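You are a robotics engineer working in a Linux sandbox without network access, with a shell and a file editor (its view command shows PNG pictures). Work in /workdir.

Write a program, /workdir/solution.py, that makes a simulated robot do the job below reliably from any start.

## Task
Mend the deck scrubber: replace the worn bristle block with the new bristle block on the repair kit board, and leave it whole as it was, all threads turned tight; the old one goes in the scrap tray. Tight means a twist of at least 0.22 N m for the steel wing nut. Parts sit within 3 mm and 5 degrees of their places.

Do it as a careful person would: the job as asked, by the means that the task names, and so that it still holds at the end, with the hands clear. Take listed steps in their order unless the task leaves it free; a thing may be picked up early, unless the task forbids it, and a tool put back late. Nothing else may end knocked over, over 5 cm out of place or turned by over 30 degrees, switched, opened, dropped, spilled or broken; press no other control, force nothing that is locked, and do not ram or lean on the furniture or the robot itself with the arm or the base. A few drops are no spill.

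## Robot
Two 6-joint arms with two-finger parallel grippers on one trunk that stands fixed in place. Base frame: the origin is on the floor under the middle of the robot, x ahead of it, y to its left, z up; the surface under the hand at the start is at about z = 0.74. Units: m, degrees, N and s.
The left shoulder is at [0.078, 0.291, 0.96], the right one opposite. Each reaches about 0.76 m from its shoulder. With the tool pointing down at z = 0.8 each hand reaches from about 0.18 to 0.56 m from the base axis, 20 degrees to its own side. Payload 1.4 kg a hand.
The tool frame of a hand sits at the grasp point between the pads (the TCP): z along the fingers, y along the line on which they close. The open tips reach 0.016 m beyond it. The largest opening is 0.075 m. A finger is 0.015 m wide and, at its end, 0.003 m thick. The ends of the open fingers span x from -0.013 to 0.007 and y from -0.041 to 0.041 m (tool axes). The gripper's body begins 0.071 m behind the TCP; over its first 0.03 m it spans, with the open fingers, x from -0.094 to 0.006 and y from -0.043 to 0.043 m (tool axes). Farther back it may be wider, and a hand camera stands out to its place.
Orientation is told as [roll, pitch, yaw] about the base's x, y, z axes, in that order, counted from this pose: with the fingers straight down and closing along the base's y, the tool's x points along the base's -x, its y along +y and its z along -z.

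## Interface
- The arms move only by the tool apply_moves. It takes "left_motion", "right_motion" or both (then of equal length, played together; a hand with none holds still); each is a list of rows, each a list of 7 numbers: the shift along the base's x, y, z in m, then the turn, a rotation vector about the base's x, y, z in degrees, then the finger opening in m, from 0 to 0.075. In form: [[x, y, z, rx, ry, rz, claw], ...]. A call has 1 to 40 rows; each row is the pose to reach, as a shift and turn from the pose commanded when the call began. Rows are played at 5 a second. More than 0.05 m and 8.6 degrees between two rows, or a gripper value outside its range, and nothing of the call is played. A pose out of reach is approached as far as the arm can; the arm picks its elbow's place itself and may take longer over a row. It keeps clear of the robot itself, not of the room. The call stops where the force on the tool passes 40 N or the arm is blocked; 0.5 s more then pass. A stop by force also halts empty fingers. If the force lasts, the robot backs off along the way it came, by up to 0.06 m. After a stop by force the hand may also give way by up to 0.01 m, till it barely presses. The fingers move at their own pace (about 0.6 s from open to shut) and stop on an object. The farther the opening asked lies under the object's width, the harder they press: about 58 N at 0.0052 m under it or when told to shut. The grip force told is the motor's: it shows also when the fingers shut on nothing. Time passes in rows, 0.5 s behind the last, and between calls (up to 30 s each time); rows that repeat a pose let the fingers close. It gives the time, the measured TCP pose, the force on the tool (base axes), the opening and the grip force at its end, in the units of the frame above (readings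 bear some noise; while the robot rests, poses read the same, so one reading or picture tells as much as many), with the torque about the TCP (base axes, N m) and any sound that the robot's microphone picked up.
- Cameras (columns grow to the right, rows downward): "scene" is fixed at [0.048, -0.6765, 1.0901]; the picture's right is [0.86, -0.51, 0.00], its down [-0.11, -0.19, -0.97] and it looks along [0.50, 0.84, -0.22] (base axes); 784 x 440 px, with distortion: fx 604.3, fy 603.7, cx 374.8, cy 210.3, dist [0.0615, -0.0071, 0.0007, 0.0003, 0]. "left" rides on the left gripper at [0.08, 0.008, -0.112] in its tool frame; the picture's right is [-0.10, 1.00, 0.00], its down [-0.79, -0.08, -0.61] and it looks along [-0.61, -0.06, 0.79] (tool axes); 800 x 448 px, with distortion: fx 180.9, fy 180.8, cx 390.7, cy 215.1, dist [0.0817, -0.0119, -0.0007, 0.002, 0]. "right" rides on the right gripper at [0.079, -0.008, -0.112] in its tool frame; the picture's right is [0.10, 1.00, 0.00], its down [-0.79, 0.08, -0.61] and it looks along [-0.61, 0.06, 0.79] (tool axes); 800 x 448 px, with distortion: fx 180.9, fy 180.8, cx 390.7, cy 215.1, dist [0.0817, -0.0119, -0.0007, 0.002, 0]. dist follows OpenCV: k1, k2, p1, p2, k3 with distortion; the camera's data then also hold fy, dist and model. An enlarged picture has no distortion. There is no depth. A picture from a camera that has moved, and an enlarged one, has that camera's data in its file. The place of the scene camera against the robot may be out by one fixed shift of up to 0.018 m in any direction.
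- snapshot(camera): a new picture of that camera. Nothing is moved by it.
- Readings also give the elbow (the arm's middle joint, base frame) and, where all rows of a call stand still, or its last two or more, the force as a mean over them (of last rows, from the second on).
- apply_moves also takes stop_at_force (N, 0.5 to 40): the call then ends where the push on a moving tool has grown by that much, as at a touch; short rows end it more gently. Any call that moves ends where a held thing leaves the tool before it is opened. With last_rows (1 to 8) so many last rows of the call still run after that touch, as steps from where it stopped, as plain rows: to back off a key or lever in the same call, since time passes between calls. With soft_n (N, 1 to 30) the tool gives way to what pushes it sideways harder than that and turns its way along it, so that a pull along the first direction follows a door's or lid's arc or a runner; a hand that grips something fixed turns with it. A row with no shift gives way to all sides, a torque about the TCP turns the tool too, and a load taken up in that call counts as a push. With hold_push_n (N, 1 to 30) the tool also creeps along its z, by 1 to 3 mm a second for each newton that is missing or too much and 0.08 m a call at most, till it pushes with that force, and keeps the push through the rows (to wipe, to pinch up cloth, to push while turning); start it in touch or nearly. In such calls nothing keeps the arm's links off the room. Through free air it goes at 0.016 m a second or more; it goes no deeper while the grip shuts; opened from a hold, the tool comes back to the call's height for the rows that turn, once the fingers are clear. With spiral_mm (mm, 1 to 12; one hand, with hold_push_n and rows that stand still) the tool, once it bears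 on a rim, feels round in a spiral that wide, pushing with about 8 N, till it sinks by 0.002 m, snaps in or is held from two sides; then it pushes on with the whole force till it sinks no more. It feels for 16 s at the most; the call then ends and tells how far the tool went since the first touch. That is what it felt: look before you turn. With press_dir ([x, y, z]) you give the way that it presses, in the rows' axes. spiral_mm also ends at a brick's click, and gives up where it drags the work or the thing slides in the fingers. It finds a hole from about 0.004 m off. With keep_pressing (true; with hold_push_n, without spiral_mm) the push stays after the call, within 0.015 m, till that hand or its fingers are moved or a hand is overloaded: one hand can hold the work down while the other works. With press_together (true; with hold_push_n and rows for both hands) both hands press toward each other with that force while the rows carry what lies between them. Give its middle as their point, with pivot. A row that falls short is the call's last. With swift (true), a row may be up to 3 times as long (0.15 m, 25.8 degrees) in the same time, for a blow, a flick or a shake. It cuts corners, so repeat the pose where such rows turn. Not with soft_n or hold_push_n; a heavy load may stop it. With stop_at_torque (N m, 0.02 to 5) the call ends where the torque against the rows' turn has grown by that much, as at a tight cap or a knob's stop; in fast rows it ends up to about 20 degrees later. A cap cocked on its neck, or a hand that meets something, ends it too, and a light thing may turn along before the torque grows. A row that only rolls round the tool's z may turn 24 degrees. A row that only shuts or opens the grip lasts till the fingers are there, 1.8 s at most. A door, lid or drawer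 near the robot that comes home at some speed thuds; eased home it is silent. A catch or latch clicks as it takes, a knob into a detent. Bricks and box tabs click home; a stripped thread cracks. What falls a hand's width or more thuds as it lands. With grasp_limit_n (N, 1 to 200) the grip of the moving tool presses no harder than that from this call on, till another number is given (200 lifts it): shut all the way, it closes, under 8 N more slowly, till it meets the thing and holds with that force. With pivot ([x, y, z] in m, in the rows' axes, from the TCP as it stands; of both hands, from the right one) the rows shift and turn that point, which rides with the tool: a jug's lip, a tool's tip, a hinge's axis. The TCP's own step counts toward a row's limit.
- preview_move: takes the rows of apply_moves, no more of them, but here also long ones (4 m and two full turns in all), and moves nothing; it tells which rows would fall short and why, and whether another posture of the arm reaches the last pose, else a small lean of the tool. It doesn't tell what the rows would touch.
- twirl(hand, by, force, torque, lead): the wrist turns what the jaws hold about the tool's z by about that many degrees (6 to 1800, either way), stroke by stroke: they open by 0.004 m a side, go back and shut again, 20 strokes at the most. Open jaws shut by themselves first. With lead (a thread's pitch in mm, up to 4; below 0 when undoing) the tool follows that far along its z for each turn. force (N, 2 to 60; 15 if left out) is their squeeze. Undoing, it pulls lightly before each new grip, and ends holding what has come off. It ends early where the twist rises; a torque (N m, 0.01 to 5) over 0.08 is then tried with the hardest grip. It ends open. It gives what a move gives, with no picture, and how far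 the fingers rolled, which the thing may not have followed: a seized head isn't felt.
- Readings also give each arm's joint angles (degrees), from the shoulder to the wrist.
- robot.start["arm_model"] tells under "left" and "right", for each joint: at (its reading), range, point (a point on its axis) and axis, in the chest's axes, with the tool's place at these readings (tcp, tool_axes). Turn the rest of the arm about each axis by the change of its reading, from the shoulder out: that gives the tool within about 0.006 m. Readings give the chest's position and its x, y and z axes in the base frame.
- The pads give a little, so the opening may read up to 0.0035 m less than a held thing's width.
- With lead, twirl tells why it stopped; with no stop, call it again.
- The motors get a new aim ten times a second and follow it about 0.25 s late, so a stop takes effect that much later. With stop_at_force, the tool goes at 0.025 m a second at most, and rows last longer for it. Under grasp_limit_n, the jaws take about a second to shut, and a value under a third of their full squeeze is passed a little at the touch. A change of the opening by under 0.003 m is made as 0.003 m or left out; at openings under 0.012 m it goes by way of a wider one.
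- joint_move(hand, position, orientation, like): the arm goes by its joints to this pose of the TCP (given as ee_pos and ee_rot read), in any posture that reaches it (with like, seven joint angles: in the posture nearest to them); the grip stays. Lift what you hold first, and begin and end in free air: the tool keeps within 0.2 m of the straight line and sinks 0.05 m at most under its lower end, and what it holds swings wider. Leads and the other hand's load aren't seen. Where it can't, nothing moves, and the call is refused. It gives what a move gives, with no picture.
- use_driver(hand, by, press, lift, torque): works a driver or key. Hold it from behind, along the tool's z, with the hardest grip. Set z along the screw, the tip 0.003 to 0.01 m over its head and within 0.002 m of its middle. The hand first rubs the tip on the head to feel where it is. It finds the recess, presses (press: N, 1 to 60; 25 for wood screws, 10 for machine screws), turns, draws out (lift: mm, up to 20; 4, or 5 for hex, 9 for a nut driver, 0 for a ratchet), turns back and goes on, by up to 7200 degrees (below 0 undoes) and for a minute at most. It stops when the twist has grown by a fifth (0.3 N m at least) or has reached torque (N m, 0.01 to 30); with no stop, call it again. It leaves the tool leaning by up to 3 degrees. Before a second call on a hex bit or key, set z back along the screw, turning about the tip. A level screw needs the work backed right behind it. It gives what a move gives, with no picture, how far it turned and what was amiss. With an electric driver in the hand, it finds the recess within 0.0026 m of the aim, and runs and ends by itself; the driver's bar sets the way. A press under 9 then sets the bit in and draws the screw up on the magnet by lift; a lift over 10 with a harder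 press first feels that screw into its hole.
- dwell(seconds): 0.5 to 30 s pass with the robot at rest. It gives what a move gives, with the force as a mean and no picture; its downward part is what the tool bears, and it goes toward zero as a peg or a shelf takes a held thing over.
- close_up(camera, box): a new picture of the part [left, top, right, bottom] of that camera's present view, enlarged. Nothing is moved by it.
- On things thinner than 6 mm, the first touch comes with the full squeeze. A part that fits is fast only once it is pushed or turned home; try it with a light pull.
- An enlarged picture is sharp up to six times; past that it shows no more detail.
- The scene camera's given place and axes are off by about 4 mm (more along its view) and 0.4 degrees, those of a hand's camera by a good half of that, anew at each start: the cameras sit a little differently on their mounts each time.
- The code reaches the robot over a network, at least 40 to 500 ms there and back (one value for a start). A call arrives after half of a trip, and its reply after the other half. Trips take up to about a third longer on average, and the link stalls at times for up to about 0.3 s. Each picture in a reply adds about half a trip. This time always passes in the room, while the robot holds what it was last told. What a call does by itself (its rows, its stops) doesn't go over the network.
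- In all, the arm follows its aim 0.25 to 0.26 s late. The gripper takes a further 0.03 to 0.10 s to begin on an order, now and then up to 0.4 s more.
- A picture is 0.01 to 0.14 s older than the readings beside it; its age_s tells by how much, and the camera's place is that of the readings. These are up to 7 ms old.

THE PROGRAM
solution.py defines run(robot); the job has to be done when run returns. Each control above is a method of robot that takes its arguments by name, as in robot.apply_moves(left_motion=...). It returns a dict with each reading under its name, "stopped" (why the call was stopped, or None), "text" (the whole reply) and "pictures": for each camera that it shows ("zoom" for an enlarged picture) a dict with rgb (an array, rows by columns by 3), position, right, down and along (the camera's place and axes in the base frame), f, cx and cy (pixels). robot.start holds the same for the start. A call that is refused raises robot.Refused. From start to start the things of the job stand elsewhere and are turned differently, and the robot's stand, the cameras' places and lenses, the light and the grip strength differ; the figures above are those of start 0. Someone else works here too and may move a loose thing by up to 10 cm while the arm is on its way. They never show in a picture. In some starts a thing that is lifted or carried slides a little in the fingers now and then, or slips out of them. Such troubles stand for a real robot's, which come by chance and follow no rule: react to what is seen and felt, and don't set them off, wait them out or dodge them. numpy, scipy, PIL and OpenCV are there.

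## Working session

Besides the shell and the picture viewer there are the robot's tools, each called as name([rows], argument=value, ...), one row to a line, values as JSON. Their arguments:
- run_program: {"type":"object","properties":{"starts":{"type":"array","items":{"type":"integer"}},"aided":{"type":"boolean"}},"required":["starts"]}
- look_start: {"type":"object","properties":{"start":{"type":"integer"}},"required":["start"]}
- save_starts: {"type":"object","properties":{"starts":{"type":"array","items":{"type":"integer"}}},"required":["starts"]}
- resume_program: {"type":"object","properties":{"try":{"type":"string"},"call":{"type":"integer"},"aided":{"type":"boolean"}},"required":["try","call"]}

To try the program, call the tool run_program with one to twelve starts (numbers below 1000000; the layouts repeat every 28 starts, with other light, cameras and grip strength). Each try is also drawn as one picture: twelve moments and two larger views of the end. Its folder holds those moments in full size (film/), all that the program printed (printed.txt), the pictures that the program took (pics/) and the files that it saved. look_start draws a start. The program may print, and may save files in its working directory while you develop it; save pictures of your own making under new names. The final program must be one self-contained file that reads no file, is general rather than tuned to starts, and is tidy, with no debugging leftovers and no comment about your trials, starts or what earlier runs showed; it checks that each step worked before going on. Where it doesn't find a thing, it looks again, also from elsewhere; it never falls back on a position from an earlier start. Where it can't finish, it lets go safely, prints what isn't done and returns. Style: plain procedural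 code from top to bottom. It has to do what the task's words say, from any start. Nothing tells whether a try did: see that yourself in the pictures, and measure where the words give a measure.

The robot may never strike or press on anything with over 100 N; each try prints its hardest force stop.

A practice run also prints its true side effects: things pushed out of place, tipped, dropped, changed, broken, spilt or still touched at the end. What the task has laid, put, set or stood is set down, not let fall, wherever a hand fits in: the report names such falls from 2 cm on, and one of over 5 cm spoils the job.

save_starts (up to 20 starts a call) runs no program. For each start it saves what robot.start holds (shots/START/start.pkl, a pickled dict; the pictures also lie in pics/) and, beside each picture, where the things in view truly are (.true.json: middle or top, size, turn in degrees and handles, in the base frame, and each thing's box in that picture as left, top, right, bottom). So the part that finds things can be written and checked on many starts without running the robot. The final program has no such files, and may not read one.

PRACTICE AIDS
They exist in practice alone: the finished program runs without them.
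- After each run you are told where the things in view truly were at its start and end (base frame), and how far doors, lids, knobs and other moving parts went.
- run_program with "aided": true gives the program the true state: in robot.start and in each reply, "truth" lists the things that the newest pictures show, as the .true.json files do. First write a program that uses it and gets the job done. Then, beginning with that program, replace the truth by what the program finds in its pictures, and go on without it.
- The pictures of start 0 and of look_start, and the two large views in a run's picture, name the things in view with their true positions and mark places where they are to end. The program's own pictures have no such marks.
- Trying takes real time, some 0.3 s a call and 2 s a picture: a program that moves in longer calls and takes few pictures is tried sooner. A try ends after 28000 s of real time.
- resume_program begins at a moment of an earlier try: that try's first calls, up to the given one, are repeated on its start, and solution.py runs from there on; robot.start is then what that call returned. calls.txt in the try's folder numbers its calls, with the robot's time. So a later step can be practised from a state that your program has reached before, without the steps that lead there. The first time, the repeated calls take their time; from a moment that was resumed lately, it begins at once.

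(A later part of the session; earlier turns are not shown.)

run_program(starts=[37,32,41,44,48,28,29,30,31,34,35,52])

```text
start 37: the program ran to its end; ended at 1395 s after 754 calls; force stops 0; side effects: none; picture: runs/041_start37/film.png
truly, at the start (base frame, m): bristle block middle [0.407, 0.101, 0.787], turned -45.0 degrees; bristle block middle [0.447, 0.062, 0.787], turned -45.0 degrees; bristle block middle [0.571, -0.132, 0.775], turned -157.0 degrees; bristle block middle [0.526, -0.017, 0.787], turned -45.0 degrees; clamp bar middle [0.443, 0.018, 0.772], turned -45.0 degrees; steel wing nut middle [0.443, 0.018, 0.788], turned -45.0 degrees; worn bristle block middle [0.486, 0.022, 0.778], turned -45.0 degrees; scrap top [0.297, 0.205, 0.753], turned -45.0 degrees; scrap tray middle [0.297, 0.205, 0.763], turned -45.0 degrees; scrubber holder middle [0.458, 0.033, 0.769], turned -45.0 degrees; repair kit board middle [0.453, 0.028, 0.747], turned -45.0 degrees
truly, at the end (base frame, m): bristle block middle [0.407, 0.102, 0.787], turned -45.0 degrees; bristle block middle [0.446, 0.062, 0.787], turned -46.0 degrees; bristle block middle [0.486, 0.021, 0.787], turned -45.0 degrees; bristle block middle [0.525, -0.018, 0.787], turned -45.0 degrees; clamp bar middle [0.443, 0.017, 0.772], turned -45.0 degrees; steel wing nut middle [0.442, 0.018, 0.788], turned 55.0 degrees; worn bristle block middle [0.294, 0.199, 0.77], turned -45.0 degrees; scrap top [0.297, 0.205, 0.753], turned -45.0 degrees; scrap tray middle [0.297, 0.205, 0.763], turned -45.0 degrees; scrubber holder middle [0.457, 0.033, 0.769], turned -45.0 degrees; repair kit board middle [0.452, 0.028, 0.747], turned -45.0 degrees

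start 32: the program ran to its end; ended at 1199 s after 840 calls; force stops 0; side effects: none; picture: runs/041_start32/film.png
truly, at the start (base frame, m): bristle block middle [0.407, 0.102, 0.787], turned -45.0 degrees; bristle block middle [0.447, 0.062, 0.787], turned -45.0 degrees; bristle block middle [0.594, -0.132, 0.775], turned 170.0 degrees; bristle block middle [0.526, -0.017, 0.787], turned -45.0 degrees; clamp bar middle [0.443, 0.018, 0.772], turned -45.0 degrees; steel wing nut middle [0.443, 0.018, 0.788], turned -45.0 degrees; worn bristle block middle [0.486, 0.022, 0.778], turned -45.0 degrees; scrap top [0.297, 0.205, 0.753], turned -45.0 degrees; scrap tray middle [0.297, 0.205, 0.763], turned -45.0 degrees; scrubber holder middle [0.458, 0.034, 0.769], turned -45.0 degrees; repair kit board middle [0.453, 0.028, 0.747], turned -45.0 degrees
truly, at the end (base frame, m): bristle block middle [0.408, 0.102, 0.787], turned -45.0 degrees; bristle block middle [0.446, 0.063, 0.787], turned -46.0 degrees; bristle block middle [0.487, 0.022, 0.787], turned -46.0 degrees; bristle block middle [0.526, -0.018, 0.787], turned -45.0 degrees; clamp bar middle [0.443, 0.018, 0.772], turned -45.0 degrees; steel wing nut middle [0.442, 0.019, 0.788], turned 62.0 degrees; worn bristle block middle [0.298, 0.209, 0.77], turned -46.0 degrees; scrap top [0.295, 0.208, 0.753], turned -47.0 degrees; scrap tray middle [0.295, 0.208, 0.763], turned -47.0 degrees; scrubber holder middle [0.458, 0.034, 0.769], turned -45.0 degrees; repair kit board middle [0.453, 0.028, 0.747], turned -45.0 degrees

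start 41: the program ran to its end; ended at 1073 s after 670 calls; force stops 0; side effects: none; picture: runs/041_start41/film.png
truly, at the start (base frame, m): bristle block middle [0.51, 0.134, 0.787], turned -90.0 degrees; bristle block middle [0.51, 0.078, 0.787], turned -90.0 degrees; bristle block middle [0.586, -0.182, 0.775], turned 124.0 degrees; bristle block middle [0.51, -0.034, 0.787], turned -90.0 degrees; clamp bar middle [0.476, 0.05, 0.772], turned -90.0 degrees; steel wing nut middle [0.476, 0.05, 0.788], turned -90.0 degrees; worn bristle block middle [0.51, 0.022, 0.778], turned -90.0 degrees; scrap top [0.505, 0.285, 0.753], turned -90.0 degrees; scrap tray middle [0.505, 0.285, 0.763], turned -90.0 degrees; scrubber holder middle [0.497, 0.05, 0.769], turned -90.0 degrees; repair kit board middle [0.49, 0.05, 0.747], turned -90.0 degrees; blue work t-shirt middle [0.457, -0.553, 0.784], its own corners (two of the hem, then the upper outer ends) [[0.466, -0.647, 0.743], [0.439, -0.543, 0.742], [0.586, -0.634, 0.752], [0.398, -0.622, 0.741]], the middle of its top edge [0.49, -0.443, 0.745], 12% lying open
truly, at the end (base frame, m): bristle block middle [0.508, 0.134, 0.787], turned -90.0 degrees; bristle block middle [0.509, 0.078, 0.787], turned -91.0 degrees; bristle block middle [0.509, 0.022, 0.787], turned -90.0 degrees; bristle block middle [0.509, -0.034, 0.787], turned -90.0 degrees; clamp bar middle [0.436, 0.042, 0.766], turned -69.0 degrees; steel wing nut middle [0.45, 0.108, 0.771], turned 91.0 degrees; worn bristle block middle [0.509, 0.284, 0.77], turned -87.0 degrees; scrap top [0.504, 0.285, 0.753], turned -90.0 degrees; scrap tray middle [0.504, 0.285, 0.763], turned -90.0 degrees; blue work t-shirt middle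 [0.457, -0.553, 0.784], its own corners (two of the hem, then the upper outer ends) [[0.466, -0.647, 0.743], [0.439, -0.543, 0.742], [0.586, -0.634, 0.752], [0.398, -0.622, 0.741]], the middle of its top edge [0.49, -0.443, 0.745], 12% lying open; scrubber holder middle [0.497, 0.05, 0.769], turned -90.0 degrees; repair kit board middle [0.49, 0.05, 0.747], turned -90.0 degrees
Not done, because the fingers do not get hold of the clamp bar: put bar back, put nut back.

start 44: the program ran to its end; ended at 814 s after 511 calls; force stops 0; side effects: none; picture: runs/041_start44/film.png
truly, at the start (base frame, m): bristle block middle [0.51, 0.134, 0.787], turned -90.0 degrees; bristle block middle [0.51, 0.078, 0.787], turned -90.0 degrees; bristle block middle [0.566, -0.185, 0.775], turned 51.0 degrees; bristle block middle [0.51, -0.034, 0.787], turned -90.0 degrees; clamp bar middle [0.476, 0.05, 0.772], turned -90.0 degrees; steel wing nut middle [0.476, 0.05, 0.788], turned -90.0 degrees; worn bristle block middle [0.51, 0.022, 0.778], turned -90.0 degrees; scrap top [0.505, 0.285, 0.753], turned -90.0 degrees; blue work t-shirt middle [0.457, -0.553, 0.784], its own corners (two of the hem, then the upper outer ends) [[0.466, -0.647, 0.743], [0.439, -0.543, 0.742], [0.586, -0.634, 0.752], [0.398, -0.622, 0.741]], the middle of its top edge [0.49, -0.443, 0.745], 12% lying open; scrubber holder middle [0.497, 0.05, 0.769], turned -90.0 degrees; repair kit board middle [0.49, 0.05, 0.747], turned -90.0 degrees; scrap tray middle [0.505, 0.285, 0.763], turned -90.0 degrees
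truly, at the end (base frame, m): bristle block middle [0.509, 0.133, 0.787], turned -89.0 degrees; bristle block middle [0.508, 0.078, 0.788], turned -91.0 degrees; bristle block middle [0.567, -0.186, 0.775], turned 52.0 degrees; bristle block middle [0.51, -0.035, 0.787], turned -89.0 degrees; clamp bar middle [0.475, 0.049, 0.772], turned -89.0 degrees; steel wing nut middle [0.476, 0.049, 0.788], turned 38.0 degrees; worn bristle block middle [0.51, 0.021, 0.778], turned -89.0 degrees; scrap top [0.504, 0.284, 0.753], turned -90.0 degrees; scrap tray middle [0.504, 0.284, 0.763], turned -90.0 degrees; blue work t-shirt middle [0.457, -0.553, 0.784], its own corners (two of the hem, then the upper outer ends) [[0.466, -0.647, 0.743], [0.439, -0.543, 0.742], [0.586, -0.634, 0.752], [0.398, -0.622, 0.741]], the middle of its top edge [0.49, -0.443, 0.745], 12% lying open; scrubber holder middle [0.498, 0.049, 0.769], turned -89.0 degrees; repair kit board middle [0.49, 0.049, 0.747], turned -90.0 degrees
Not done, because the wing nut does not come loose: take nut off, take bar off, scrap worn block, fit new block, put bar back, put nut back.

start 48: the program ran to its end; ended at 1172 s after 781 calls; force stops 0; side effects: none; picture: runs/041_start48/film.png
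truly, at the start (base frame, m): bristle block middle [0.407, 0.101, 0.787], turned -45.0 degrees; bristle block middle [0.447, 0.062, 0.787], turned -45.0 degrees; bristle block middle [0.551, -0.124, 0.775], turned -136.0 degrees; bristle block middle [0.526, -0.017, 0.787], turned -45.0 degrees; clamp bar middle [0.443, 0.018, 0.772], turned -45.0 degrees; steel wing nut middle [0.443, 0.018, 0.788], turned -45.0 degrees; worn bristle block middle [0.486, 0.022, 0.778], turned -45.0 degrees; scrap top [0.297, 0.205, 0.753], turned -45.0 degrees; scrap tray middle [0.297, 0.205, 0.763], turned -45.0 degrees; scrubber holder middle [0.458, 0.033, 0.769], turned -45.0 degrees; repair kit board middle [0.453, 0.028, 0.747], turned -45.0 degrees
truly, at the end (base frame, m): bristle block middle [0.407, 0.102, 0.787], turned -46.0 degrees; bristle block middle [0.446, 0.063, 0.787], turned -46.0 degrees; bristle block middle [0.486, 0.022, 0.787], turned -46.0 degrees; bristle block middle [0.525, -0.018, 0.787], turned -45.0 degrees; clamp bar middle [0.443, 0.018, 0.772], turned -45.0 degrees; steel wing nut middle [0.442, 0.019, 0.788], turned 57.0 degrees; worn bristle block middle [0.296, 0.206, 0.77], turned -45.0 degrees; scrap top [0.297, 0.205, 0.753], turned -45.0 degrees; scrap tray middle [0.297, 0.205, 0.763], turned -45.0 degrees; scrubber holder middle [0.457, 0.034, 0.769], turned -46.0 degrees; repair kit board middle [0.452, 0.028, 0.747], turned -45.0 degrees

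start 28: the program ran to its end; ended at 1253 s after 763 calls; force stops 0; side effects: none; picture: runs/041_start28/film.png
truly, at the start (base frame, m): bristle block middle [0.51, 0.134, 0.787], turned -90.0 degrees; bristle block middle [0.51, 0.078, 0.787], turned -90.0 degrees; bristle block middle [0.542, -0.215, 0.775], turned 134.0 degrees; bristle block middle [0.51, -0.034, 0.787], turned -90.0 degrees; clamp bar middle [0.476, 0.05, 0.772], turned -90.0 degrees; steel wing nut middle [0.476, 0.05, 0.788], turned -90.0 degrees; worn bristle block middle [0.51, 0.022, 0.778], turned -90.0 degrees; scrap top [0.505, 0.285, 0.753], turned -90.0 degrees; scrubber holder middle [0.497, 0.05, 0.769], turned -90.0 degrees; repair kit board middle [0.49, 0.05, 0.747], turned -90.0 degrees; scrap tray middle [0.505, 0.285, 0.763], turned -90.0 degrees
truly, at the end (base frame, m): bristle block middle [0.51, 0.135, 0.787], turned -91.0 degrees; bristle block middle [0.51, 0.079, 0.787], turned -91.0 degrees; bristle block middle [0.509, 0.022, 0.787], turned -90.0 degrees; bristle block middle [0.509, -0.033, 0.787], turned -90.0 degrees; clamp bar middle [0.475, 0.05, 0.772], turned -90.0 degrees; steel wing nut middle [0.476, 0.051, 0.788], turned 8.0 degrees; worn bristle block middle [0.511, 0.282, 0.77], turned -90.0 degrees; scrap top [0.505, 0.285, 0.753], turned -90.0 degrees; scrap tray middle [0.505, 0.285, 0.763], turned -90.0 degrees; blue work t-shirt middle [0.457, -0.553, 0.784], its own corners (two of the hem, then the upper outer ends) [[0.466, -0.647, 0.743], [0.439, -0.543, 0.742], [0.586, -0.634, 0.752], [0.398, -0.622, 0.741]], the middle of its top edge [0.49, -0.443, 0.745], 12% lying open; scrubber holder middle [0.497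, 0.051, 0.769], turned -91.0 degrees; repair kit board middle [0.49, 0.05, 0.747], turned -90.0 degrees

start 29: the program ran to its end; ended at 1298 s after 788 calls; force stops 0; side effects: none; picture: runs/041_start29/film.png
truly, at the start (base frame, m): bristle block middle [0.51, 0.134, 0.787], turned -90.0 degrees; bristle block middle [0.51, 0.078, 0.787], turned -90.0 degrees; bristle block middle [0.437, -0.168, 0.775], turned 174.0 degrees; bristle block middle [0.51, -0.034, 0.787], turned -90.0 degrees; clamp bar middle [0.476, 0.05, 0.772], turned -90.0 degrees; steel wing nut middle [0.476, 0.05, 0.788], turned -90.0 degrees; worn bristle block middle [0.51, 0.022, 0.778], turned -90.0 degrees; scrap top [0.505, 0.285, 0.753], turned -90.0 degrees; scrubber holder middle [0.497, 0.05, 0.769], turned -90.0 degrees; repair kit board middle [0.49, 0.05, 0.747], turned -90.0 degrees; scrap tray middle [0.505, 0.285, 0.763], turned -90.0 degrees
truly, at the end (base frame, m): bristle block middle [0.51, 0.134, 0.787], turned -90.0 degrees; bristle block middle [0.51, 0.079, 0.787], turned -91.0 degrees; bristle block middle [0.509, 0.022, 0.787], turned -90.0 degrees; bristle block middle [0.509, -0.034, 0.787], turned -91.0 degrees; clamp bar middle [0.476, 0.05, 0.772], turned -90.0 degrees; steel wing nut middle [0.476, 0.051, 0.788], turned 11.0 degrees; worn bristle block middle [0.488, 0.287, 0.77], turned -91.0 degrees; scrap top [0.505, 0.285, 0.753], turned -90.0 degrees; scrap tray middle [0.505, 0.285, 0.763], turned -90.0 degrees; blue work t-shirt middle [0.457, -0.553, 0.784], its own corners (two of the hem, then the upper outer ends) [[0.466, -0.647, 0.743], [0.439, -0.543, 0.742], [0.586, -0.634, 0.752], [0.398, -0.622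, 0.741]], the middle of its top edge [0.49, -0.443, 0.745], 12% lying open; scrubber holder middle [0.497, 0.05, 0.769], turned -91.0 degrees; repair kit board middle [0.49, 0.05, 0.747], turned -90.0 degrees

start 30: the program ran to its end; ended at 576 s after 399 calls; force stops 0; side effects: none; picture: runs/041_start30/film.png
truly, at the start (base frame, m): bristle block middle [0.51, 0.134, 0.787], turned -90.0 degrees; bristle block middle [0.51, 0.078, 0.787], turned -90.0 degrees; bristle block middle [0.477, -0.16, 0.775], turned -46.0 degrees; bristle block middle [0.51, -0.034, 0.787], turned -90.0 degrees; clamp bar middle [0.476, 0.05, 0.772], turned -90.0 degrees; steel wing nut middle [0.476, 0.05, 0.788], turned -90.0 degrees; worn bristle block middle [0.51, 0.022, 0.778], turned -90.0 degrees; scrap top [0.505, 0.285, 0.753], turned -90.0 degrees; scrubber holder middle [0.497, 0.05, 0.769], turned -90.0 degrees; repair kit board middle [0.49, 0.05, 0.747], turned -90.0 degrees; scrap tray middle [0.505, 0.285, 0.763], turned -90.0 degrees
truly, at the end (base frame, m): bristle block middle [0.508, 0.133, 0.787], turned -90.0 degrees; bristle block middle [0.509, 0.078, 0.787], turned -91.0 degrees; bristle block middle [0.477, -0.16, 0.775], turned -46.0 degrees; bristle block middle [0.51, -0.034, 0.787], turned -90.0 degrees; clamp bar middle [0.399, 0.049, 0.754], turned -90.0 degrees; steel wing nut middle [0.45, 0.109, 0.771], turned 91.0 degrees; worn bristle block middle [0.435, 0.192, 0.77], turned 89.0 degrees; scrap top [0.505, 0.285, 0.753], turned -90.0 degrees; scrap tray middle [0.505, 0.285, 0.763], turned -90.0 degrees; blue work t-shirt middle [0.457, -0.553, 0.784], its own corners (two of the hem, then the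 upper outer ends) [[0.466, -0.647, 0.743], [0.439, -0.543, 0.742], [0.586, -0.634, 0.752], [0.398, -0.622, 0.741]], the middle of its top edge [0.49, -0.443, 0.745], 12% lying open; scrubber holder middle [0.497, 0.049, 0.769], turned -90.0 degrees; repair kit board middle [0.49, 0.05, 0.747], turned -90.0 degrees
Not done, because the worn block is nowhere to be seen: scrap worn block, fit new block, put bar back, put nut back.

start 31: the program ran to its end; ended at 511 s after 281 calls; force stops 0; side effects: none; picture: runs/041_start31/film.png
truly, at the start (base frame, m): bristle block middle [0.407, 0.101, 0.787], turned -45.0 degrees; bristle block middle [0.447, 0.062, 0.787], turned -45.0 degrees; bristle block middle [0.623, -0.164, 0.775], turned 2.0 degrees; bristle block middle [0.526, -0.017, 0.787], turned -45.0 degrees; clamp bar middle [0.443, 0.018, 0.772], turned -45.0 degrees; steel wing nut middle [0.443, 0.018, 0.788], turned -45.0 degrees; worn bristle block middle [0.486, 0.022, 0.778], turned -45.0 degrees; scrap top [0.297, 0.205, 0.753], turned -45.0 degrees; scrap tray middle [0.297, 0.205, 0.763], turned -45.0 degrees; scrubber holder middle [0.458, 0.033, 0.769], turned -45.0 degrees; repair kit board middle [0.453, 0.028, 0.747], turned -45.0 degrees
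truly, at the end (base frame, m): bristle block middle [0.406, 0.101, 0.787], turned -45.0 degrees; bristle block middle [0.446, 0.061, 0.787], turned -46.0 degrees; bristle block middle [0.623, -0.164, 0.775], turned 2.0 degrees; bristle block middle [0.525, -0.018, 0.787], turned -45.0 degrees; clamp bar middle [0.441, 0.017, 0.772], turned -45.0 degrees; steel wing nut middle [0.403, -0.021, 0.757], turned 136.0 degrees; worn bristle block middle [0.486, 0.021, 0.778], turned -45.0 degrees; scrap top [0.297, 0.205, 0.753], turned -45.0 degrees; scrap tray middle [0.297, 0.205, 0.763], turned -45.0 degrees; scrubber holder middle [0.457, 0.033, 0.769], turned -45.0 degrees; repair kit board middle [0.452, 0.028, 0.747], turned -45.0 degrees
Not done, because the right hand does not get where it has to go: take nut off, take bar off, scrap worn block, fit new block, put bar back, put nut back.

start 34: the program ran to its end; ended at 455 s after 263 calls; force stops 0; side effects: none; picture: runs/041_start34/film.png
truly, at the start (base frame, m): bristle block middle [0.51, 0.134, 0.787], turned -90.0 degrees; bristle block middle [0.51, 0.078, 0.787], turned -90.0 degrees; bristle block middle [0.569, -0.179, 0.775], turned 136.0 degrees; bristle block middle [0.51, -0.034, 0.787], turned -90.0 degrees; clamp bar middle [0.476, 0.05, 0.772], turned -90.0 degrees; steel wing nut middle [0.476, 0.05, 0.788], turned -90.0 degrees; worn bristle block middle [0.51, 0.022, 0.778], turned -90.0 degrees; scrap top [0.505, 0.285, 0.753], turned -90.0 degrees; blue work t-shirt middle [0.457, -0.553, 0.784], its own corners (two of the hem, then the upper outer ends) [[0.466, -0.647, 0.743], [0.439, -0.543, 0.742], [0.586, -0.634, 0.752], [0.398, -0.622, 0.741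]], the middle of its top edge [0.49, -0.443, 0.745], 12% lying open; scrubber holder middle [0.497, 0.05, 0.769], turned -90.0 degrees; repair kit board middle [0.49, 0.05, 0.747], turned -90.0 degrees; scrap tray middle [0.505, 0.285, 0.763], turned -90.0 degrees
truly, at the end (base frame, m): bristle block middle [0.509, 0.133, 0.787], turned -90.0 degrees; bristle block middle [0.51, 0.078, 0.787], turned -90.0 degrees; bristle block middle [0.569, -0.179, 0.775], turned 136.0 degrees; bristle block middle [0.511, -0.035, 0.787], turned -90.0 degrees; clamp bar middle [0.477, 0.05, 0.772], turned -89.0 degrees; steel wing nut middle [0.426, 0.037, 0.758], turned 64.0 degrees; worn bristle block middle [0.51, 0.021, 0.778], turned -90.0 degrees; scrap top [0.505, 0.285, 0.753], turned -90.0 degrees; scrap tray middle [0.505, 0.285, 0.763], turned -90.0 degrees; blue work t-shirt middle [0.457, -0.553, 0.784], its own corners (two of the hem, then the upper outer ends) [[0.466, -0.647, 0.743], [0.439, -0.543, 0.742], [0.586, -0.634, 0.752], [0.398, -0.622, 0.741]], the middle of its top edge [0.49, -0.443, 0.745], 12% lying open; scrubber holder middle [0.498, 0.049, 0.769], turned -90.0 degrees; repair kit board middle [0.49, 0.05, 0.747], turned -90.0 degrees
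Not done, because the left hand does not get where it has to go: take nut off, take bar off, scrap worn block, fit new block, put bar back, put nut back.

start 35: the program ran to its end; ended at 1205 s after 752 calls; force stops 0; side effects: none; picture: runs/041_start35/film.png
truly, at the start (base frame, m): bristle block middle [0.51, 0.134, 0.787], turned -90.0 degrees; bristle block middle [0.51, 0.078, 0.787], turned -90.0 degrees; bristle block middle [0.554, -0.145, 0.775], turned 52.0 degrees; bristle block middle [0.51, -0.034, 0.787], turned -90.0 degrees; clamp bar middle [0.476, 0.05, 0.772], turned -90.0 degrees; steel wing nut middle [0.476, 0.05, 0.788], turned -90.0 degrees; worn bristle block middle [0.51, 0.022, 0.778], turned -90.0 degrees; scrap top [0.505, 0.285, 0.753], turned -90.0 degrees; scrap tray middle [0.505, 0.285, 0.763], turned -90.0 degrees; scrubber holder middle [0.497, 0.05, 0.769], turned -90.0 degrees; repair kit board middle [0.49, 0.05, 0.747], turned -90.0 degrees
truly, at the end (base frame, m): bristle block middle [0.51, 0.134, 0.787], turned -90.0 degrees; bristle block middle [0.51, 0.079, 0.787], turned -91.0 degrees; bristle block middle [0.509, 0.021, 0.787], turned -91.0 degrees; bristle block middle [0.509, -0.034, 0.787], turned -90.0 degrees; clamp bar middle [0.476, 0.05, 0.772], turned -90.0 degrees; steel wing nut middle [0.476, 0.05, 0.788], turned 8.0 degrees; worn bristle block middle [0.513, 0.279, 0.77], turned -90.0 degrees; scrap top [0.505, 0.285, 0.753], turned -90.0 degrees; scrap tray middle [0.505, 0.285, 0.763], turned -90.0 degrees; blue work t-shirt middle [0.457, -0.553, 0.784], its own corners (two of the hem, then the upper outer ends) [[0.466, -0.647, 0.743], [0.439, -0.543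, 0.742], [0.586, -0.634, 0.752], [0.398, -0.622, 0.741]], the middle of its top edge [0.49, -0.443, 0.745], 12% lying open; scrubber holder middle [0.497, 0.05, 0.769], turned -91.0 degrees; repair kit board middle [0.49, 0.05, 0.747], turned -90.0 degrees

start 52: the program ran to its end; ended at 1126 s after 784 calls; force stops 0; side effects: none; picture: runs/041_start52/film.png
truly, at the start (base frame, m): bristle block middle [0.407, 0.101, 0.787], turned -45.0 degrees; bristle block middle [0.447, 0.062, 0.787], turned -45.0 degrees; bristle block middle [0.56, -0.122, 0.775], turned -150.0 degrees; bristle block middle [0.526, -0.017, 0.787], turned -45.0 degrees; clamp bar middle [0.443, 0.018, 0.772], turned -45.0 degrees; steel wing nut middle [0.443, 0.018, 0.788], turned -45.0 degrees; worn bristle block middle [0.486, 0.022, 0.778], turned -45.0 degrees; scrap top [0.297, 0.205, 0.753], turned -45.0 degrees; scrap tray middle [0.297, 0.205, 0.763], turned -45.0 degrees; scrubber holder middle [0.458, 0.033, 0.769], turned -45.0 degrees; repair kit board middle [0.453, 0.028, 0.747], turned -45.0 degrees
truly, at the end (base frame, m): bristle block middle [0.408, 0.103, 0.787], turned -46.0 degrees; bristle block middle [0.446, 0.063, 0.787], turned -46.0 degrees; bristle block middle [0.487, 0.022, 0.787], turned -45.0 degrees; bristle block middle [0.525, -0.017, 0.787], turned -45.0 degrees; clamp bar middle [0.444, 0.019, 0.772], turned -46.0 degrees; steel wing nut middle [0.443, 0.019, 0.788], turned 55.0 degrees; worn bristle block middle [0.293, 0.201, 0.77], turned -45.0 degrees; scrap top [0.297, 0.206, 0.753], turned -45.0 degrees; scrap tray middle [0.297, 0.206, 0.763], turned -45.0 degrees; scrubber holder middle [0.458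, 0.034, 0.769], turned -45.0 degrees; repair kit board middle [0.453, 0.029, 0.747], turned -45.0 degrees
```

```bash
cd /workdir/dev/s; for r in 37 32 41 44 48 28 29 30 31 34 35 52; do echo == $r; grep -E "TROUBLE|GIVEN|BLOCKED|MISSED|MET|EVENT|DROP" /workdir/runs/041_start$r/notes.txt | cut -c1-150; done
```

```text
== 37
DROP PLAN {'wing nut': 5, 'clamp bar': -1, 'worn block': -1, 'new block': -1}
INJECTED DROP wing nut [-25.72  58.18  43.33  -0.37   0.26  -0.65]
TROUBLE the wing nut slipped out of the fingers 913.8
== 32
DROP PLAN {'wing nut': -1, 'clamp bar': -1, 'worn block': 6, 'new block': 3}
INJECTED DROP worn block [-54.65 137.13  45.7    0.2    0.21   0.03]
TROUBLE the worn block slipped out of the fingers 521.8
TROUBLE the worn block is not where it was 536.5
TROUBLE the worn block is not where it was 547.9
TROUBLE the new block is not where it was 600.6
INJECTED DROP new block [  -9.16 -209.71   25.46   -0.19   -0.02 -124.5 ]
TROUBLE the wing nut has slid in the fingers 804.1
== 41
DROP PLAN {'wing nut': -1, 'clamp bar': 4, 'worn block': -1, 'new block': 1}
INJECTED DROP new block [  98.54 -231.71   30.94   -5.05   10.52 -137.58]
TROUBLE the new block slipped out of the fingers 610.2
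INJECTED DROP clamp bar [-68.42  -2.03  40.9    0.35  -1.62   6.41]
TROUBLE the clamp bar slipped out of the fingers 777.5
MISSED t 841.6 tip [-81.28 107.34  16.84] yaw -69.8 lag [0.25 0.16 0.78] F [0.  0.  0.2] w 0.0 0.5  
MISSED t 852.3 tip [-81.74 108.35  15.75] yaw -69.38 lag [-0.02 -0.42  1.14] F [0.29 0.9  0.5 ] w 0.0 0.0  
MISSED t 863.1 tip [-81.5  106.86  16.61] yaw -69.56 lag [0.08 0.15 0.46] F [ 0.5 -0.3 -0.8] w 0.0 44.9  
TROUBLE the fingers do not get hold of the clamp bar 865.9
MISSED t 881.9 tip [-81.17 105.82  17.16] yaw -69.7 lag [-0.32  0.55  0.86] F [0.4 0.3 0.2] w 0.6 0.1  
MISSED t 893.1 tip [-80.44 107.08  16.49] yaw -69.28 lag [-0.74  0.51  0.73] F [-0.7  0.4  0.4] w 0.0 45.1  
MISSED t 903.8 tip [-81.28 106.48  15.69] yaw -69.6 lag [0.01 0.58 1.31] F [-2.71  1.59  0.9 ] w 0.0 0.1  
TROUBLE the fingers do not get hold of the clamp bar 906.6
MISSED t 922.6 tip [-80.86 106.07  18.2 ] yaw -69.84 lag [-0.19  0.87  0.65] F [ 2.2   0.32 -0.6 ] w 0.3 0.0  
MISSED t 933.6 tip [-81.9  107.2   17.34] yaw -69.27 lag [0.42 0.49 1.05] F [-0.1  0.2 -0.2] w 0.0 45.3  
MISSED t 944.4 tip [-81.68 106.8   17.79] yaw -69.36 lag [ 0.47 -0.07  0.87] F [0.29 1.2  1.8 ] w 0.3 0.0  
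TROUBLE the fingers do not get hold of the clamp bar 947.2
MISSED t 963.1 tip [-81.63 106.66  17.9 ] yaw -69.85 lag [-0.15  0.03  0.46] F [ 0.61 -0.59 -0.6 ] w 0.0 45.6  
MISSED t 973.7 tip [-80.84 106.62  17.68] yaw -69.6 lag [-0.33  0.72  1.02] F [ 0.31 -0.9   0.6 ] w 0.6 0.1  
MISSED t 984.5 tip [-81.13 106.65  18.25] yaw -69.72 lag [-0.28 -0.11  0.8 ] F [-0.8  -0.21 -0.2 ] w 0.0 45.1  
TROUBLE the fingers do not get hold of the clamp bar 987.3
MISSED t 1003.4 tip [-81.95 105.9   16.61] yaw -69.67 lag [-0.05 -0.27  0.93] F [-0.01  0.5   0.4 ] w 0.0 0.1  
MISSED t 1014.0 tip [-80.47 106.48  17.99] yaw -69.63 lag [-0.66  0.49  0.71] F [-0.99 -0.52  0.3 ] w 0.6 0.0  
MISSED t 1025.2 tip [-80.64 106.88  18.11] yaw -69.43 lag [-0.3  -0.25  1.04] F [ 0.21 -0.4   0.2 ] w 0.0 45.7  
TROUBLE the fingers do not get hold of the clamp bar 1028.3
MISSED t 1044.2 tip [-80.28 104.55  16.51] yaw -69.63 lag [-0.35  1.18  1.17] F [-0.82  0.99  1.  ] w 0.0 0.1  
MISSED t 1054.8 tip [-82.2  106.98  16.5 ] yaw -69.54 lag [ 0.71 -0.06  1.89] F [-1.22  1.28 -1.5 ] w 0.0 45.5  
MISSED t 1065.5 tip [-80.5  106.38  16.1 ] yaw -69.47 lag [-0.35 -0.1   1.64] F [ 0.61 -0.79 -0.4 ] w 0.0 45.5  
TROUBLE the fingers do not get hold of the clamp bar 1068.3
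GIVEN UP the fingers do not get hold of the clamp bar
== 44
TROUBLE the wing nut does not come loose 187.6
TROUBLE the wing nut does not come loose 292.7
TROUBLE the wing nut does not come loose 397.3
TROUBLE the wing nut does not come loose 499.8
TROUBLE the wing nut does not come loose 600.6
MISSED t 637.3 tip [ 5.11  1.77 41.53] yaw 36.4 lag [-0.77  0.81 -6.78] F [-2.52 -3.62 12.3 ] w 22.0 0.0  
TROUBLE the wing nut does not come loose 710.0
TROUBLE the wing nut does not come loose 809.6
GIVEN UP the wing nut does not come loose
== 48
DROP PLAN {'wing nut': -1, 'clamp bar': -1, 'worn block': -1, 'new block': 5}
TROUBLE the new block is not where it was 552.4
INJECTED DROP new block [ -57.28 -220.41   25.93    0.32    1.44  -58.13]
TROUBLE the new block has slid in the fingers 590.5
EVENT 498 710.2 None stopped in row 8 (left hand): the held thing left the tool; the commanded pose is now the measured one
TROUBLE the clamp bar slipped out of the fingers 710.2
== 28
DROP PLAN {'wing nut': 3, 'clamp bar': -1, 'worn block': -1, 'new block': -1}
INJECTED DROP wing nut [-26.06  30.38  32.52   0.04   0.18   0.08]
TROUBLE the wing nut slipped out of the fingers 392.9
MISSED t 756.4 tip [-80.99 106.55  15.66] yaw -69.9 lag [1.35 0.85 0.1 ] F [ 0.09 -0.6  -0.1 ] w 0.0 17.7  
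MISSED t 766.8 tip [-80.32 107.3   15.73] yaw -69.81 lag [1.37 0.75 0.54] F [-1.    0.21  0.5 ] w 0.0 0.0  
MISSED t 777.3 tip [-80.72 106.92  16.12] yaw -69.73 lag [1.18 0.62 0.76] F [-0.4 -0.3 -0.2] w 0.0 28.4  
TROUBLE the fingers do not get hold of the clamp bar 779.9
== 29
DROP PLAN {'wing nut': -1, 'clamp bar': 4, 'worn block': 5, 'new block': -1}
INJECTED DROP worn block [-55.15 111.97  44.81   0.17   0.2    0.05]
TROUBLE the worn block slipped out of the fingers 558.8
TROUBLE the worn block is not where it was 581.6
MISSED t 602.5 tip [-35.13 102.78  10.89] yaw 0.15 lag [-0.91 -1.74 -5.07] F [-2.56  1.29 14.2 ] w 41.4 57.2  
INJECTED DROP clamp bar [-65.87  -2.13  42.38  -0.03  -1.73   6.26]
TROUBLE the clamp bar slipped out of the fingers 767.6
MISSED t 786.9 tip [-64.53   5.7   16.15] yaw -84.64 lag [-2.52 -0.62 -2.11] F [-1.07  1.13  2.3 ] w 0.0 43.6  
== 30
DROP PLAN {'wing nut': -1, 'clamp bar': 4, 'worn block': 8, 'new block': 3}
INJECTED DROP worn block [-33.32 181.38  44.08  -0.09  -0.44   1.08]
TROUBLE the worn block slipped out of the fingers 478.9
TROUBLE the worn block is nowhere to be seen 494.3
TROUBLE the worn block is nowhere to be seen 509.4
TROUBLE the worn block is nowhere to be seen 525.9
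TROUBLE the worn block is nowhere to be seen 542.0
TROUBLE the worn block is nowhere to be seen 556.7
TROUBLE the worn block is nowhere to be seen 573.0
GIVEN UP the worn block is nowhere to be seen
== 31
DROP PLAN {'wing nut': 1, 'clamp bar': 5, 'worn block': 9, 'new block': 1}
INJECTED DROP wing nut [-11.64  -2.41  44.86   0.2   -0.19  -4.88]
TROUBLE the wing nut slipped out of the fingers 412.6
TROUBLE the wing nut is not where it was 435.5
TROUBLE the wing nut is not where it was 449.0
TROUBLE the wing nut is not where it was 463.2
MISSED t 487.3 tip [31.31 17.44 88.7 ] yaw 1.22 lag [0. 0. 0.] F [-3.18 -0.03  1.2 ] w 13.0 0.0  
MISSED t 494.0 tip [29.99 17.8  96.81] yaw -2.54 lag [0. 0. 0.] F [-1.02  0.96  1.2 ] w 13.0 0.0  
MISSED t 500.7 tip [29.2  19.5  90.52] yaw -8.71 lag [0. 0. 0.] F [ 0.   -0.14  0.1 ] w 13.0 0.1  
TROUBLE the fingers do not get hold of the wing nut 503.2
BLOCKED [14.05  2.41 12.66 -0.03  0.84 -4.21] ach, approached as far as the arm can: row 2 (row 2: the arm can't take that pose from this posture; sho
TROUBLE the right hand does not get where it has to go 505.3
BLOCKED [15.68  1.9  10.98  0.2   0.47 -5.16] each, approached as far as the arm can: row 2 (row 2: the arm can't take that pose from this posture; sh
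TROUBLE the right hand does not get where it has to go 507.7
GIVEN UP the right hand does not get where it has to go
== 34
DROP PLAN {'wing nut': 1, 'clamp bar': -1, 'worn block': 7, 'new block': -1}
INJECTED DROP wing nut [-11.25  -0.3   42.21   0.46   0.33  -4.76]
TROUBLE the wing nut slipped out of the fingers 373.4
TROUBLE the wing nut is nowhere to be seen 389.5
TROUBLE the wing nut is nowhere to be seen 403.7
TROUBLE the wing nut is not where it was 422.7
TROUBLE the wing nut is not where it was 434.5
BLOCKED [ 40.69 -39.83   6.81   0.06   1.36  -2.76] _width: 0.0749 right_finger_force: 0.0 right_joint angles: [-6.9, -7.0, 0.0, 111.8, 65.0, 86.7, -6
TROUBLE the left hand does not get where it has to go 449.7
BLOCKED [ 40.5  -37.51   3.41   0.62   1.66  -2.62] _width: 0.0749 right_finger_force: 0.1 right_joint angles: [-6.9, -7.0, 0.0, 111.8, 65.0, 86.6, -6
TROUBLE the left hand does not get where it has to go 451.5
GIVEN UP the left hand does not get where it has to go
== 35
DROP PLAN {'wing nut': 1, 'clamp bar': -1, 'worn block': -1, 'new block': -1}
INJECTED DROP wing nut [-26.56  -0.19  40.32   0.98   0.68   0.42]
TROUBLE the wing nut slipped out of the fingers 391.9
== 52
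DROP PLAN {'wing nut': -1, 'clamp bar': 1, 'worn block': -1, 'new block': 1}
INJECTED DROP clamp bar [-50.62  -3.51  39.51   0.33  -0.25  14.33]
TROUBLE the clamp bar slipped out of the fingers 486.1
INJECTED DROP new block [ -21.79 -185.28   29.05    0.22   -0.26  -97.81]
TROUBLE the new block does not show in the fingers 600.4
TROUBLE the left hand has lost sight of the holder 680.4
```

```bash
cd /workdir/dev/s; grep "^stroke\|TROUBLE" /workdir/runs/041_start44/notes.txt | cut -c1-420 | head -40
```

```text
stroke STALL wing_grip from -89.52 turned 0.48 level [ 0.15  0.02 28.48] t 46.8 -44:-44/0.19/3.2 -42:-43/0.35/3.2 -39:-41/0.47/3.2 -37:-39/0.57/3.6 -34:-37/0.63/3.6 -32:-35/0.67/4.0 -29:-33/0.63/4.4
stroke hub_grip from -46.88 turned 43.12 level [-0.6  -0.17 28.51] t 72.1 -23:-23/0.29/15.6 -21:-23/0.43/15.6 -18:-21/0.81/15.6 -16:-19/1.08/15.8 -13:-15/0.39/15.8 18:18/0.07/15.6
stroke STALL wing_grip from -4.36 turned 85.64 level [-0.67 -0.2  28.74] t 92.9 40:40/0.19/2.8 42:41/0.32/2.8 45:42/0.44/3.0 47:44/0.61/3.2 50:47/0.68/3.4 52:49/0.65/3.8 55:51/0.65/4.2
stroke hub_grip from 36.48 turned 126.48 level [-0.57  0.01 28.77] t 109.5 63:60/0.52/15.6
stroke STALL wing_grip from 35.82 turned 125.82 level [ 0.03  0.1  28.93] t 129.0 40:40/0.14/3.0 43:41/0.35/3.2 45:43/0.51/3.2 48:45/0.62/3.6 50:47/0.63/3.6 53:50/0.75/4.0 55:52/0.69/4.6
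stroke hub_grip from 36.2 turned 126.2 level [-0.34  0.48 28.97] t 148.2 59:59/0.35/15.6 62:60/0.32/15.6 63:61/0.60/15.6
stroke STALL wing_grip from 35.25 turned 125.25 level [ 0.47  0.52 28.8 ] t 167.5 40:40/0.18/3.0 42:41/0.34/3.2 45:42/0.56/3.2 47:44/0.59/3.4 50:46/0.65/3.6 52:49/0.67/4.0 55:51/0.67/4.4
stroke hub_grip from 36.81 turned 126.81 level [-0.43  0.3  29.03] t 184.4 63:61/0.38/15.6
TROUBLE the wing nut does not come loose 187.6
stroke STALL wing_grip from 37.56 turned 127.56 level [ 0.42  0.25 29.02] t 213.5 40:40/0.14/3.0 42:41/0.37/3.2 45:43/0.50/3.2 47:45/0.59/3.6 50:47/0.63/3.6 52:50/0.59/4.0 55:52/0.71/4.4
stroke hub_grip from 36.89 turned 126.89 level [-0.75 -0.09 29.25] t 232.9 59:59/0.29/15.6 61:60/0.31/15.6 63:61/0.72/15.6
stroke STALL wing_grip from 35.89 turned 125.89 level [ 0.18  0.16 29.12] t 251.3 40:40/0.16/3.0 42:41/0.40/3.2 45:43/0.52/3.2 47:44/0.54/3.4 50:47/0.58/3.6 52:49/0.62/4.0
stroke hub_grip from 36.67 turned 126.67 level [-0.13  0.59 29.02] t 270.7 59:59/0.25/15.6 61:60/0.55/15.6 63:60/0.59/15.6
stroke STALL wing_grip from 35.66 turned 125.66 level [ 0.24  0.37 28.95] t 289.2 39:39/0.18/3.0 42:41/0.37/3.2 44:43/0.47/3.2 47:45/0.60/3.6 49:46/0.58/3.6 52:49/0.64/4.0
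TROUBLE the wing nut does not come loose 292.7
stroke hub_grip from 36.02 turned 126.02 level [ 0.05  0.29 28.91] t 316.2 59:59/0.29/15.6 62:60/0.37/15.6 63:61/0.68/15.6
stroke STALL wing_grip from 36.24 turned 126.24 level [ 0.4   0.42 28.82] t 335.7 39:39/0.17/2.8 42:41/0.38/2.8 44:42/0.54/2.8 47:44/0.69/3.2 49:46/0.58/3.4 52:49/0.67/3.8 54:51/0.68/4.2
stroke hub_grip from 36.99 turned 126.99 level [-0.31  0.34 29.02] t 355.0 59:59/0.24/15.6 62:60/0.43/15.6 63:61/0.61/15.6
stroke STALL wing_grip from 35.78 turned 125.78 level [ 0.32  0.37 28.93] t 374.5 40:40/0.15/3.0 42:41/0.37/3.2 45:43/0.47/3.2 47:45/0.58/3.6 50:47/0.63/3.6 52:50/0.59/4.0 55:52/0.60/4.4
stroke hub_grip from 36.84 turned 126.84 level [ 0.07  0.7  29.1 ] t 394.3 59:59/0.20/15.6 61:60/0.50/15.6 63:61/0.69/15.6
TROUBLE the wing nut does not come loose 397.3
stroke STALL wing_grip from 36.27 turned 126.27 level [ 0.23 -0.03 29.13] t 422.4 39:39/0.18/3.0 42:41/0.36/3.0 44:42/0.51/3.2 47:44/0.55/3.4 49:46/0.64/3.6 52:49/0.70/4.0
stroke hub_grip from 36.33 turned 126.33 level [-0.31  0.44 29.12] t 439.2 63:60/0.43/15.6
stroke STALL wing_grip from 35.7 turned 125.7 level [ 0.7   0.69 28.81] t 458.6 39:39/0.09/2.8 42:40/0.34/2.8 44:42/0.50/3.0 47:44/0.59/3.2 49:46/0.63/3.4 52:49/0.66/3.8 54:51/0.68/4.2
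stroke hub_grip from 36.91 turned 126.91 level [-0.16  0.47 29.  ] t 478.0 59:59/0.24/15.6 62:60/0.36/15.6 63:60/0.62/15.6
stroke STALL wing_grip from 36.21 turned 126.21 level [ 0.02  0.3  29.09] t 496.5 40:40/0.13/3.0 42:41/0.43/3.2 45:42/0.53/3.2 47:45/0.59/3.6 50:47/0.69/3.6 52:49/0.68/4.0
TROUBLE the wing nut does not come loose 499.8
stroke hub_grip from 36.42 turned 126.42 level [-0.07  0.19 29.04] t 523.2 59:59/0.23/15.6 61:59/0.36/15.6 63:60/0.56/15.6
stroke STALL wing_grip from 35.79 turned 125.79 level [ 0.38  0.33 28.93] t 541.5 40:40/0.14/3.0 42:41/0.40/3.2 45:43/0.50/3.2 47:44/0.60/3.6 50:47/0.60/3.6 52:49/0.67/4.0
stroke hub_grip from 36.6 turned 126.6 level [-0.51  0.36 29.01] t 559.6 60:60/0.36/15.6 62:60/0.39/15.6
stroke STALL wing_grip from 36.28 turned 126.28 level [ 0.2   0.46 28.92] t 578.1 40:40/0.14/2.8 42:41/0.38/2.8 45:42/0.50/3.0 47:44/0.68/3.2 50:47/0.61/3.6 52:49/0.66/4.0
stroke hub_grip from 36.38 turned 126.38 level [-0.72  0.12 29.18] t 597.6 59:59/0.30/15.6 62:60/0.33/15.6 63:61/0.45/15.6
TROUBLE the wing nut does not come loose 600.6
stroke STALL wing_grip from 35.91 turned 125.91 level [ 0.17 -0.05 29.31] t 625.6 39:39/0.16/2.8 42:41/0.38/2.8 44:42/0.59/3.0 47:44/0.68/3.2 49:46/0.64/3.4 52:49/0.67/4.0
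stroke hub_grip from 36.14 turned 126.14 level [-0.79  0.13 29.2 ] t 652.2 58:58/0.29/15.6 61:59/0.43/15.6 63:60/0.61/15.6
stroke STALL wing_grip from 36.82 turned 126.82 level [-0.09  0.38 29.15] t 670.2 40:40/0.19/2.8 42:41/0.40/2.8 45:43/0.51/3.0 47:44/0.61/3.2 50:47/0.62/3.6 52:49/0.62/4.0
stroke hub_grip from 36.82 turned 126.82 level [-0.3   0.43 29.25] t 688.6 60:60/0.38/15.6 62:60/0.47/15.6
stroke STALL wing_grip from 37.02 turned 127.02 level [ 0.2   0.34 29.17] t 706.9 40:40/0.15/3.0 42:41/0.32/3.2 45:43/0.43/3.2 47:45/0.59/3.6 50:47/0.58/3.6 52:49/0.64/4.0
TROUBLE the wing nut does not come loose 710.0
stroke hub_grip from 36.05 turned 126.05 level [ 0.05  0.21 28.95] t 733.8 58:58/0.25/15.6 61:59/0.20/15.6 63:60/0.64/15.6
```

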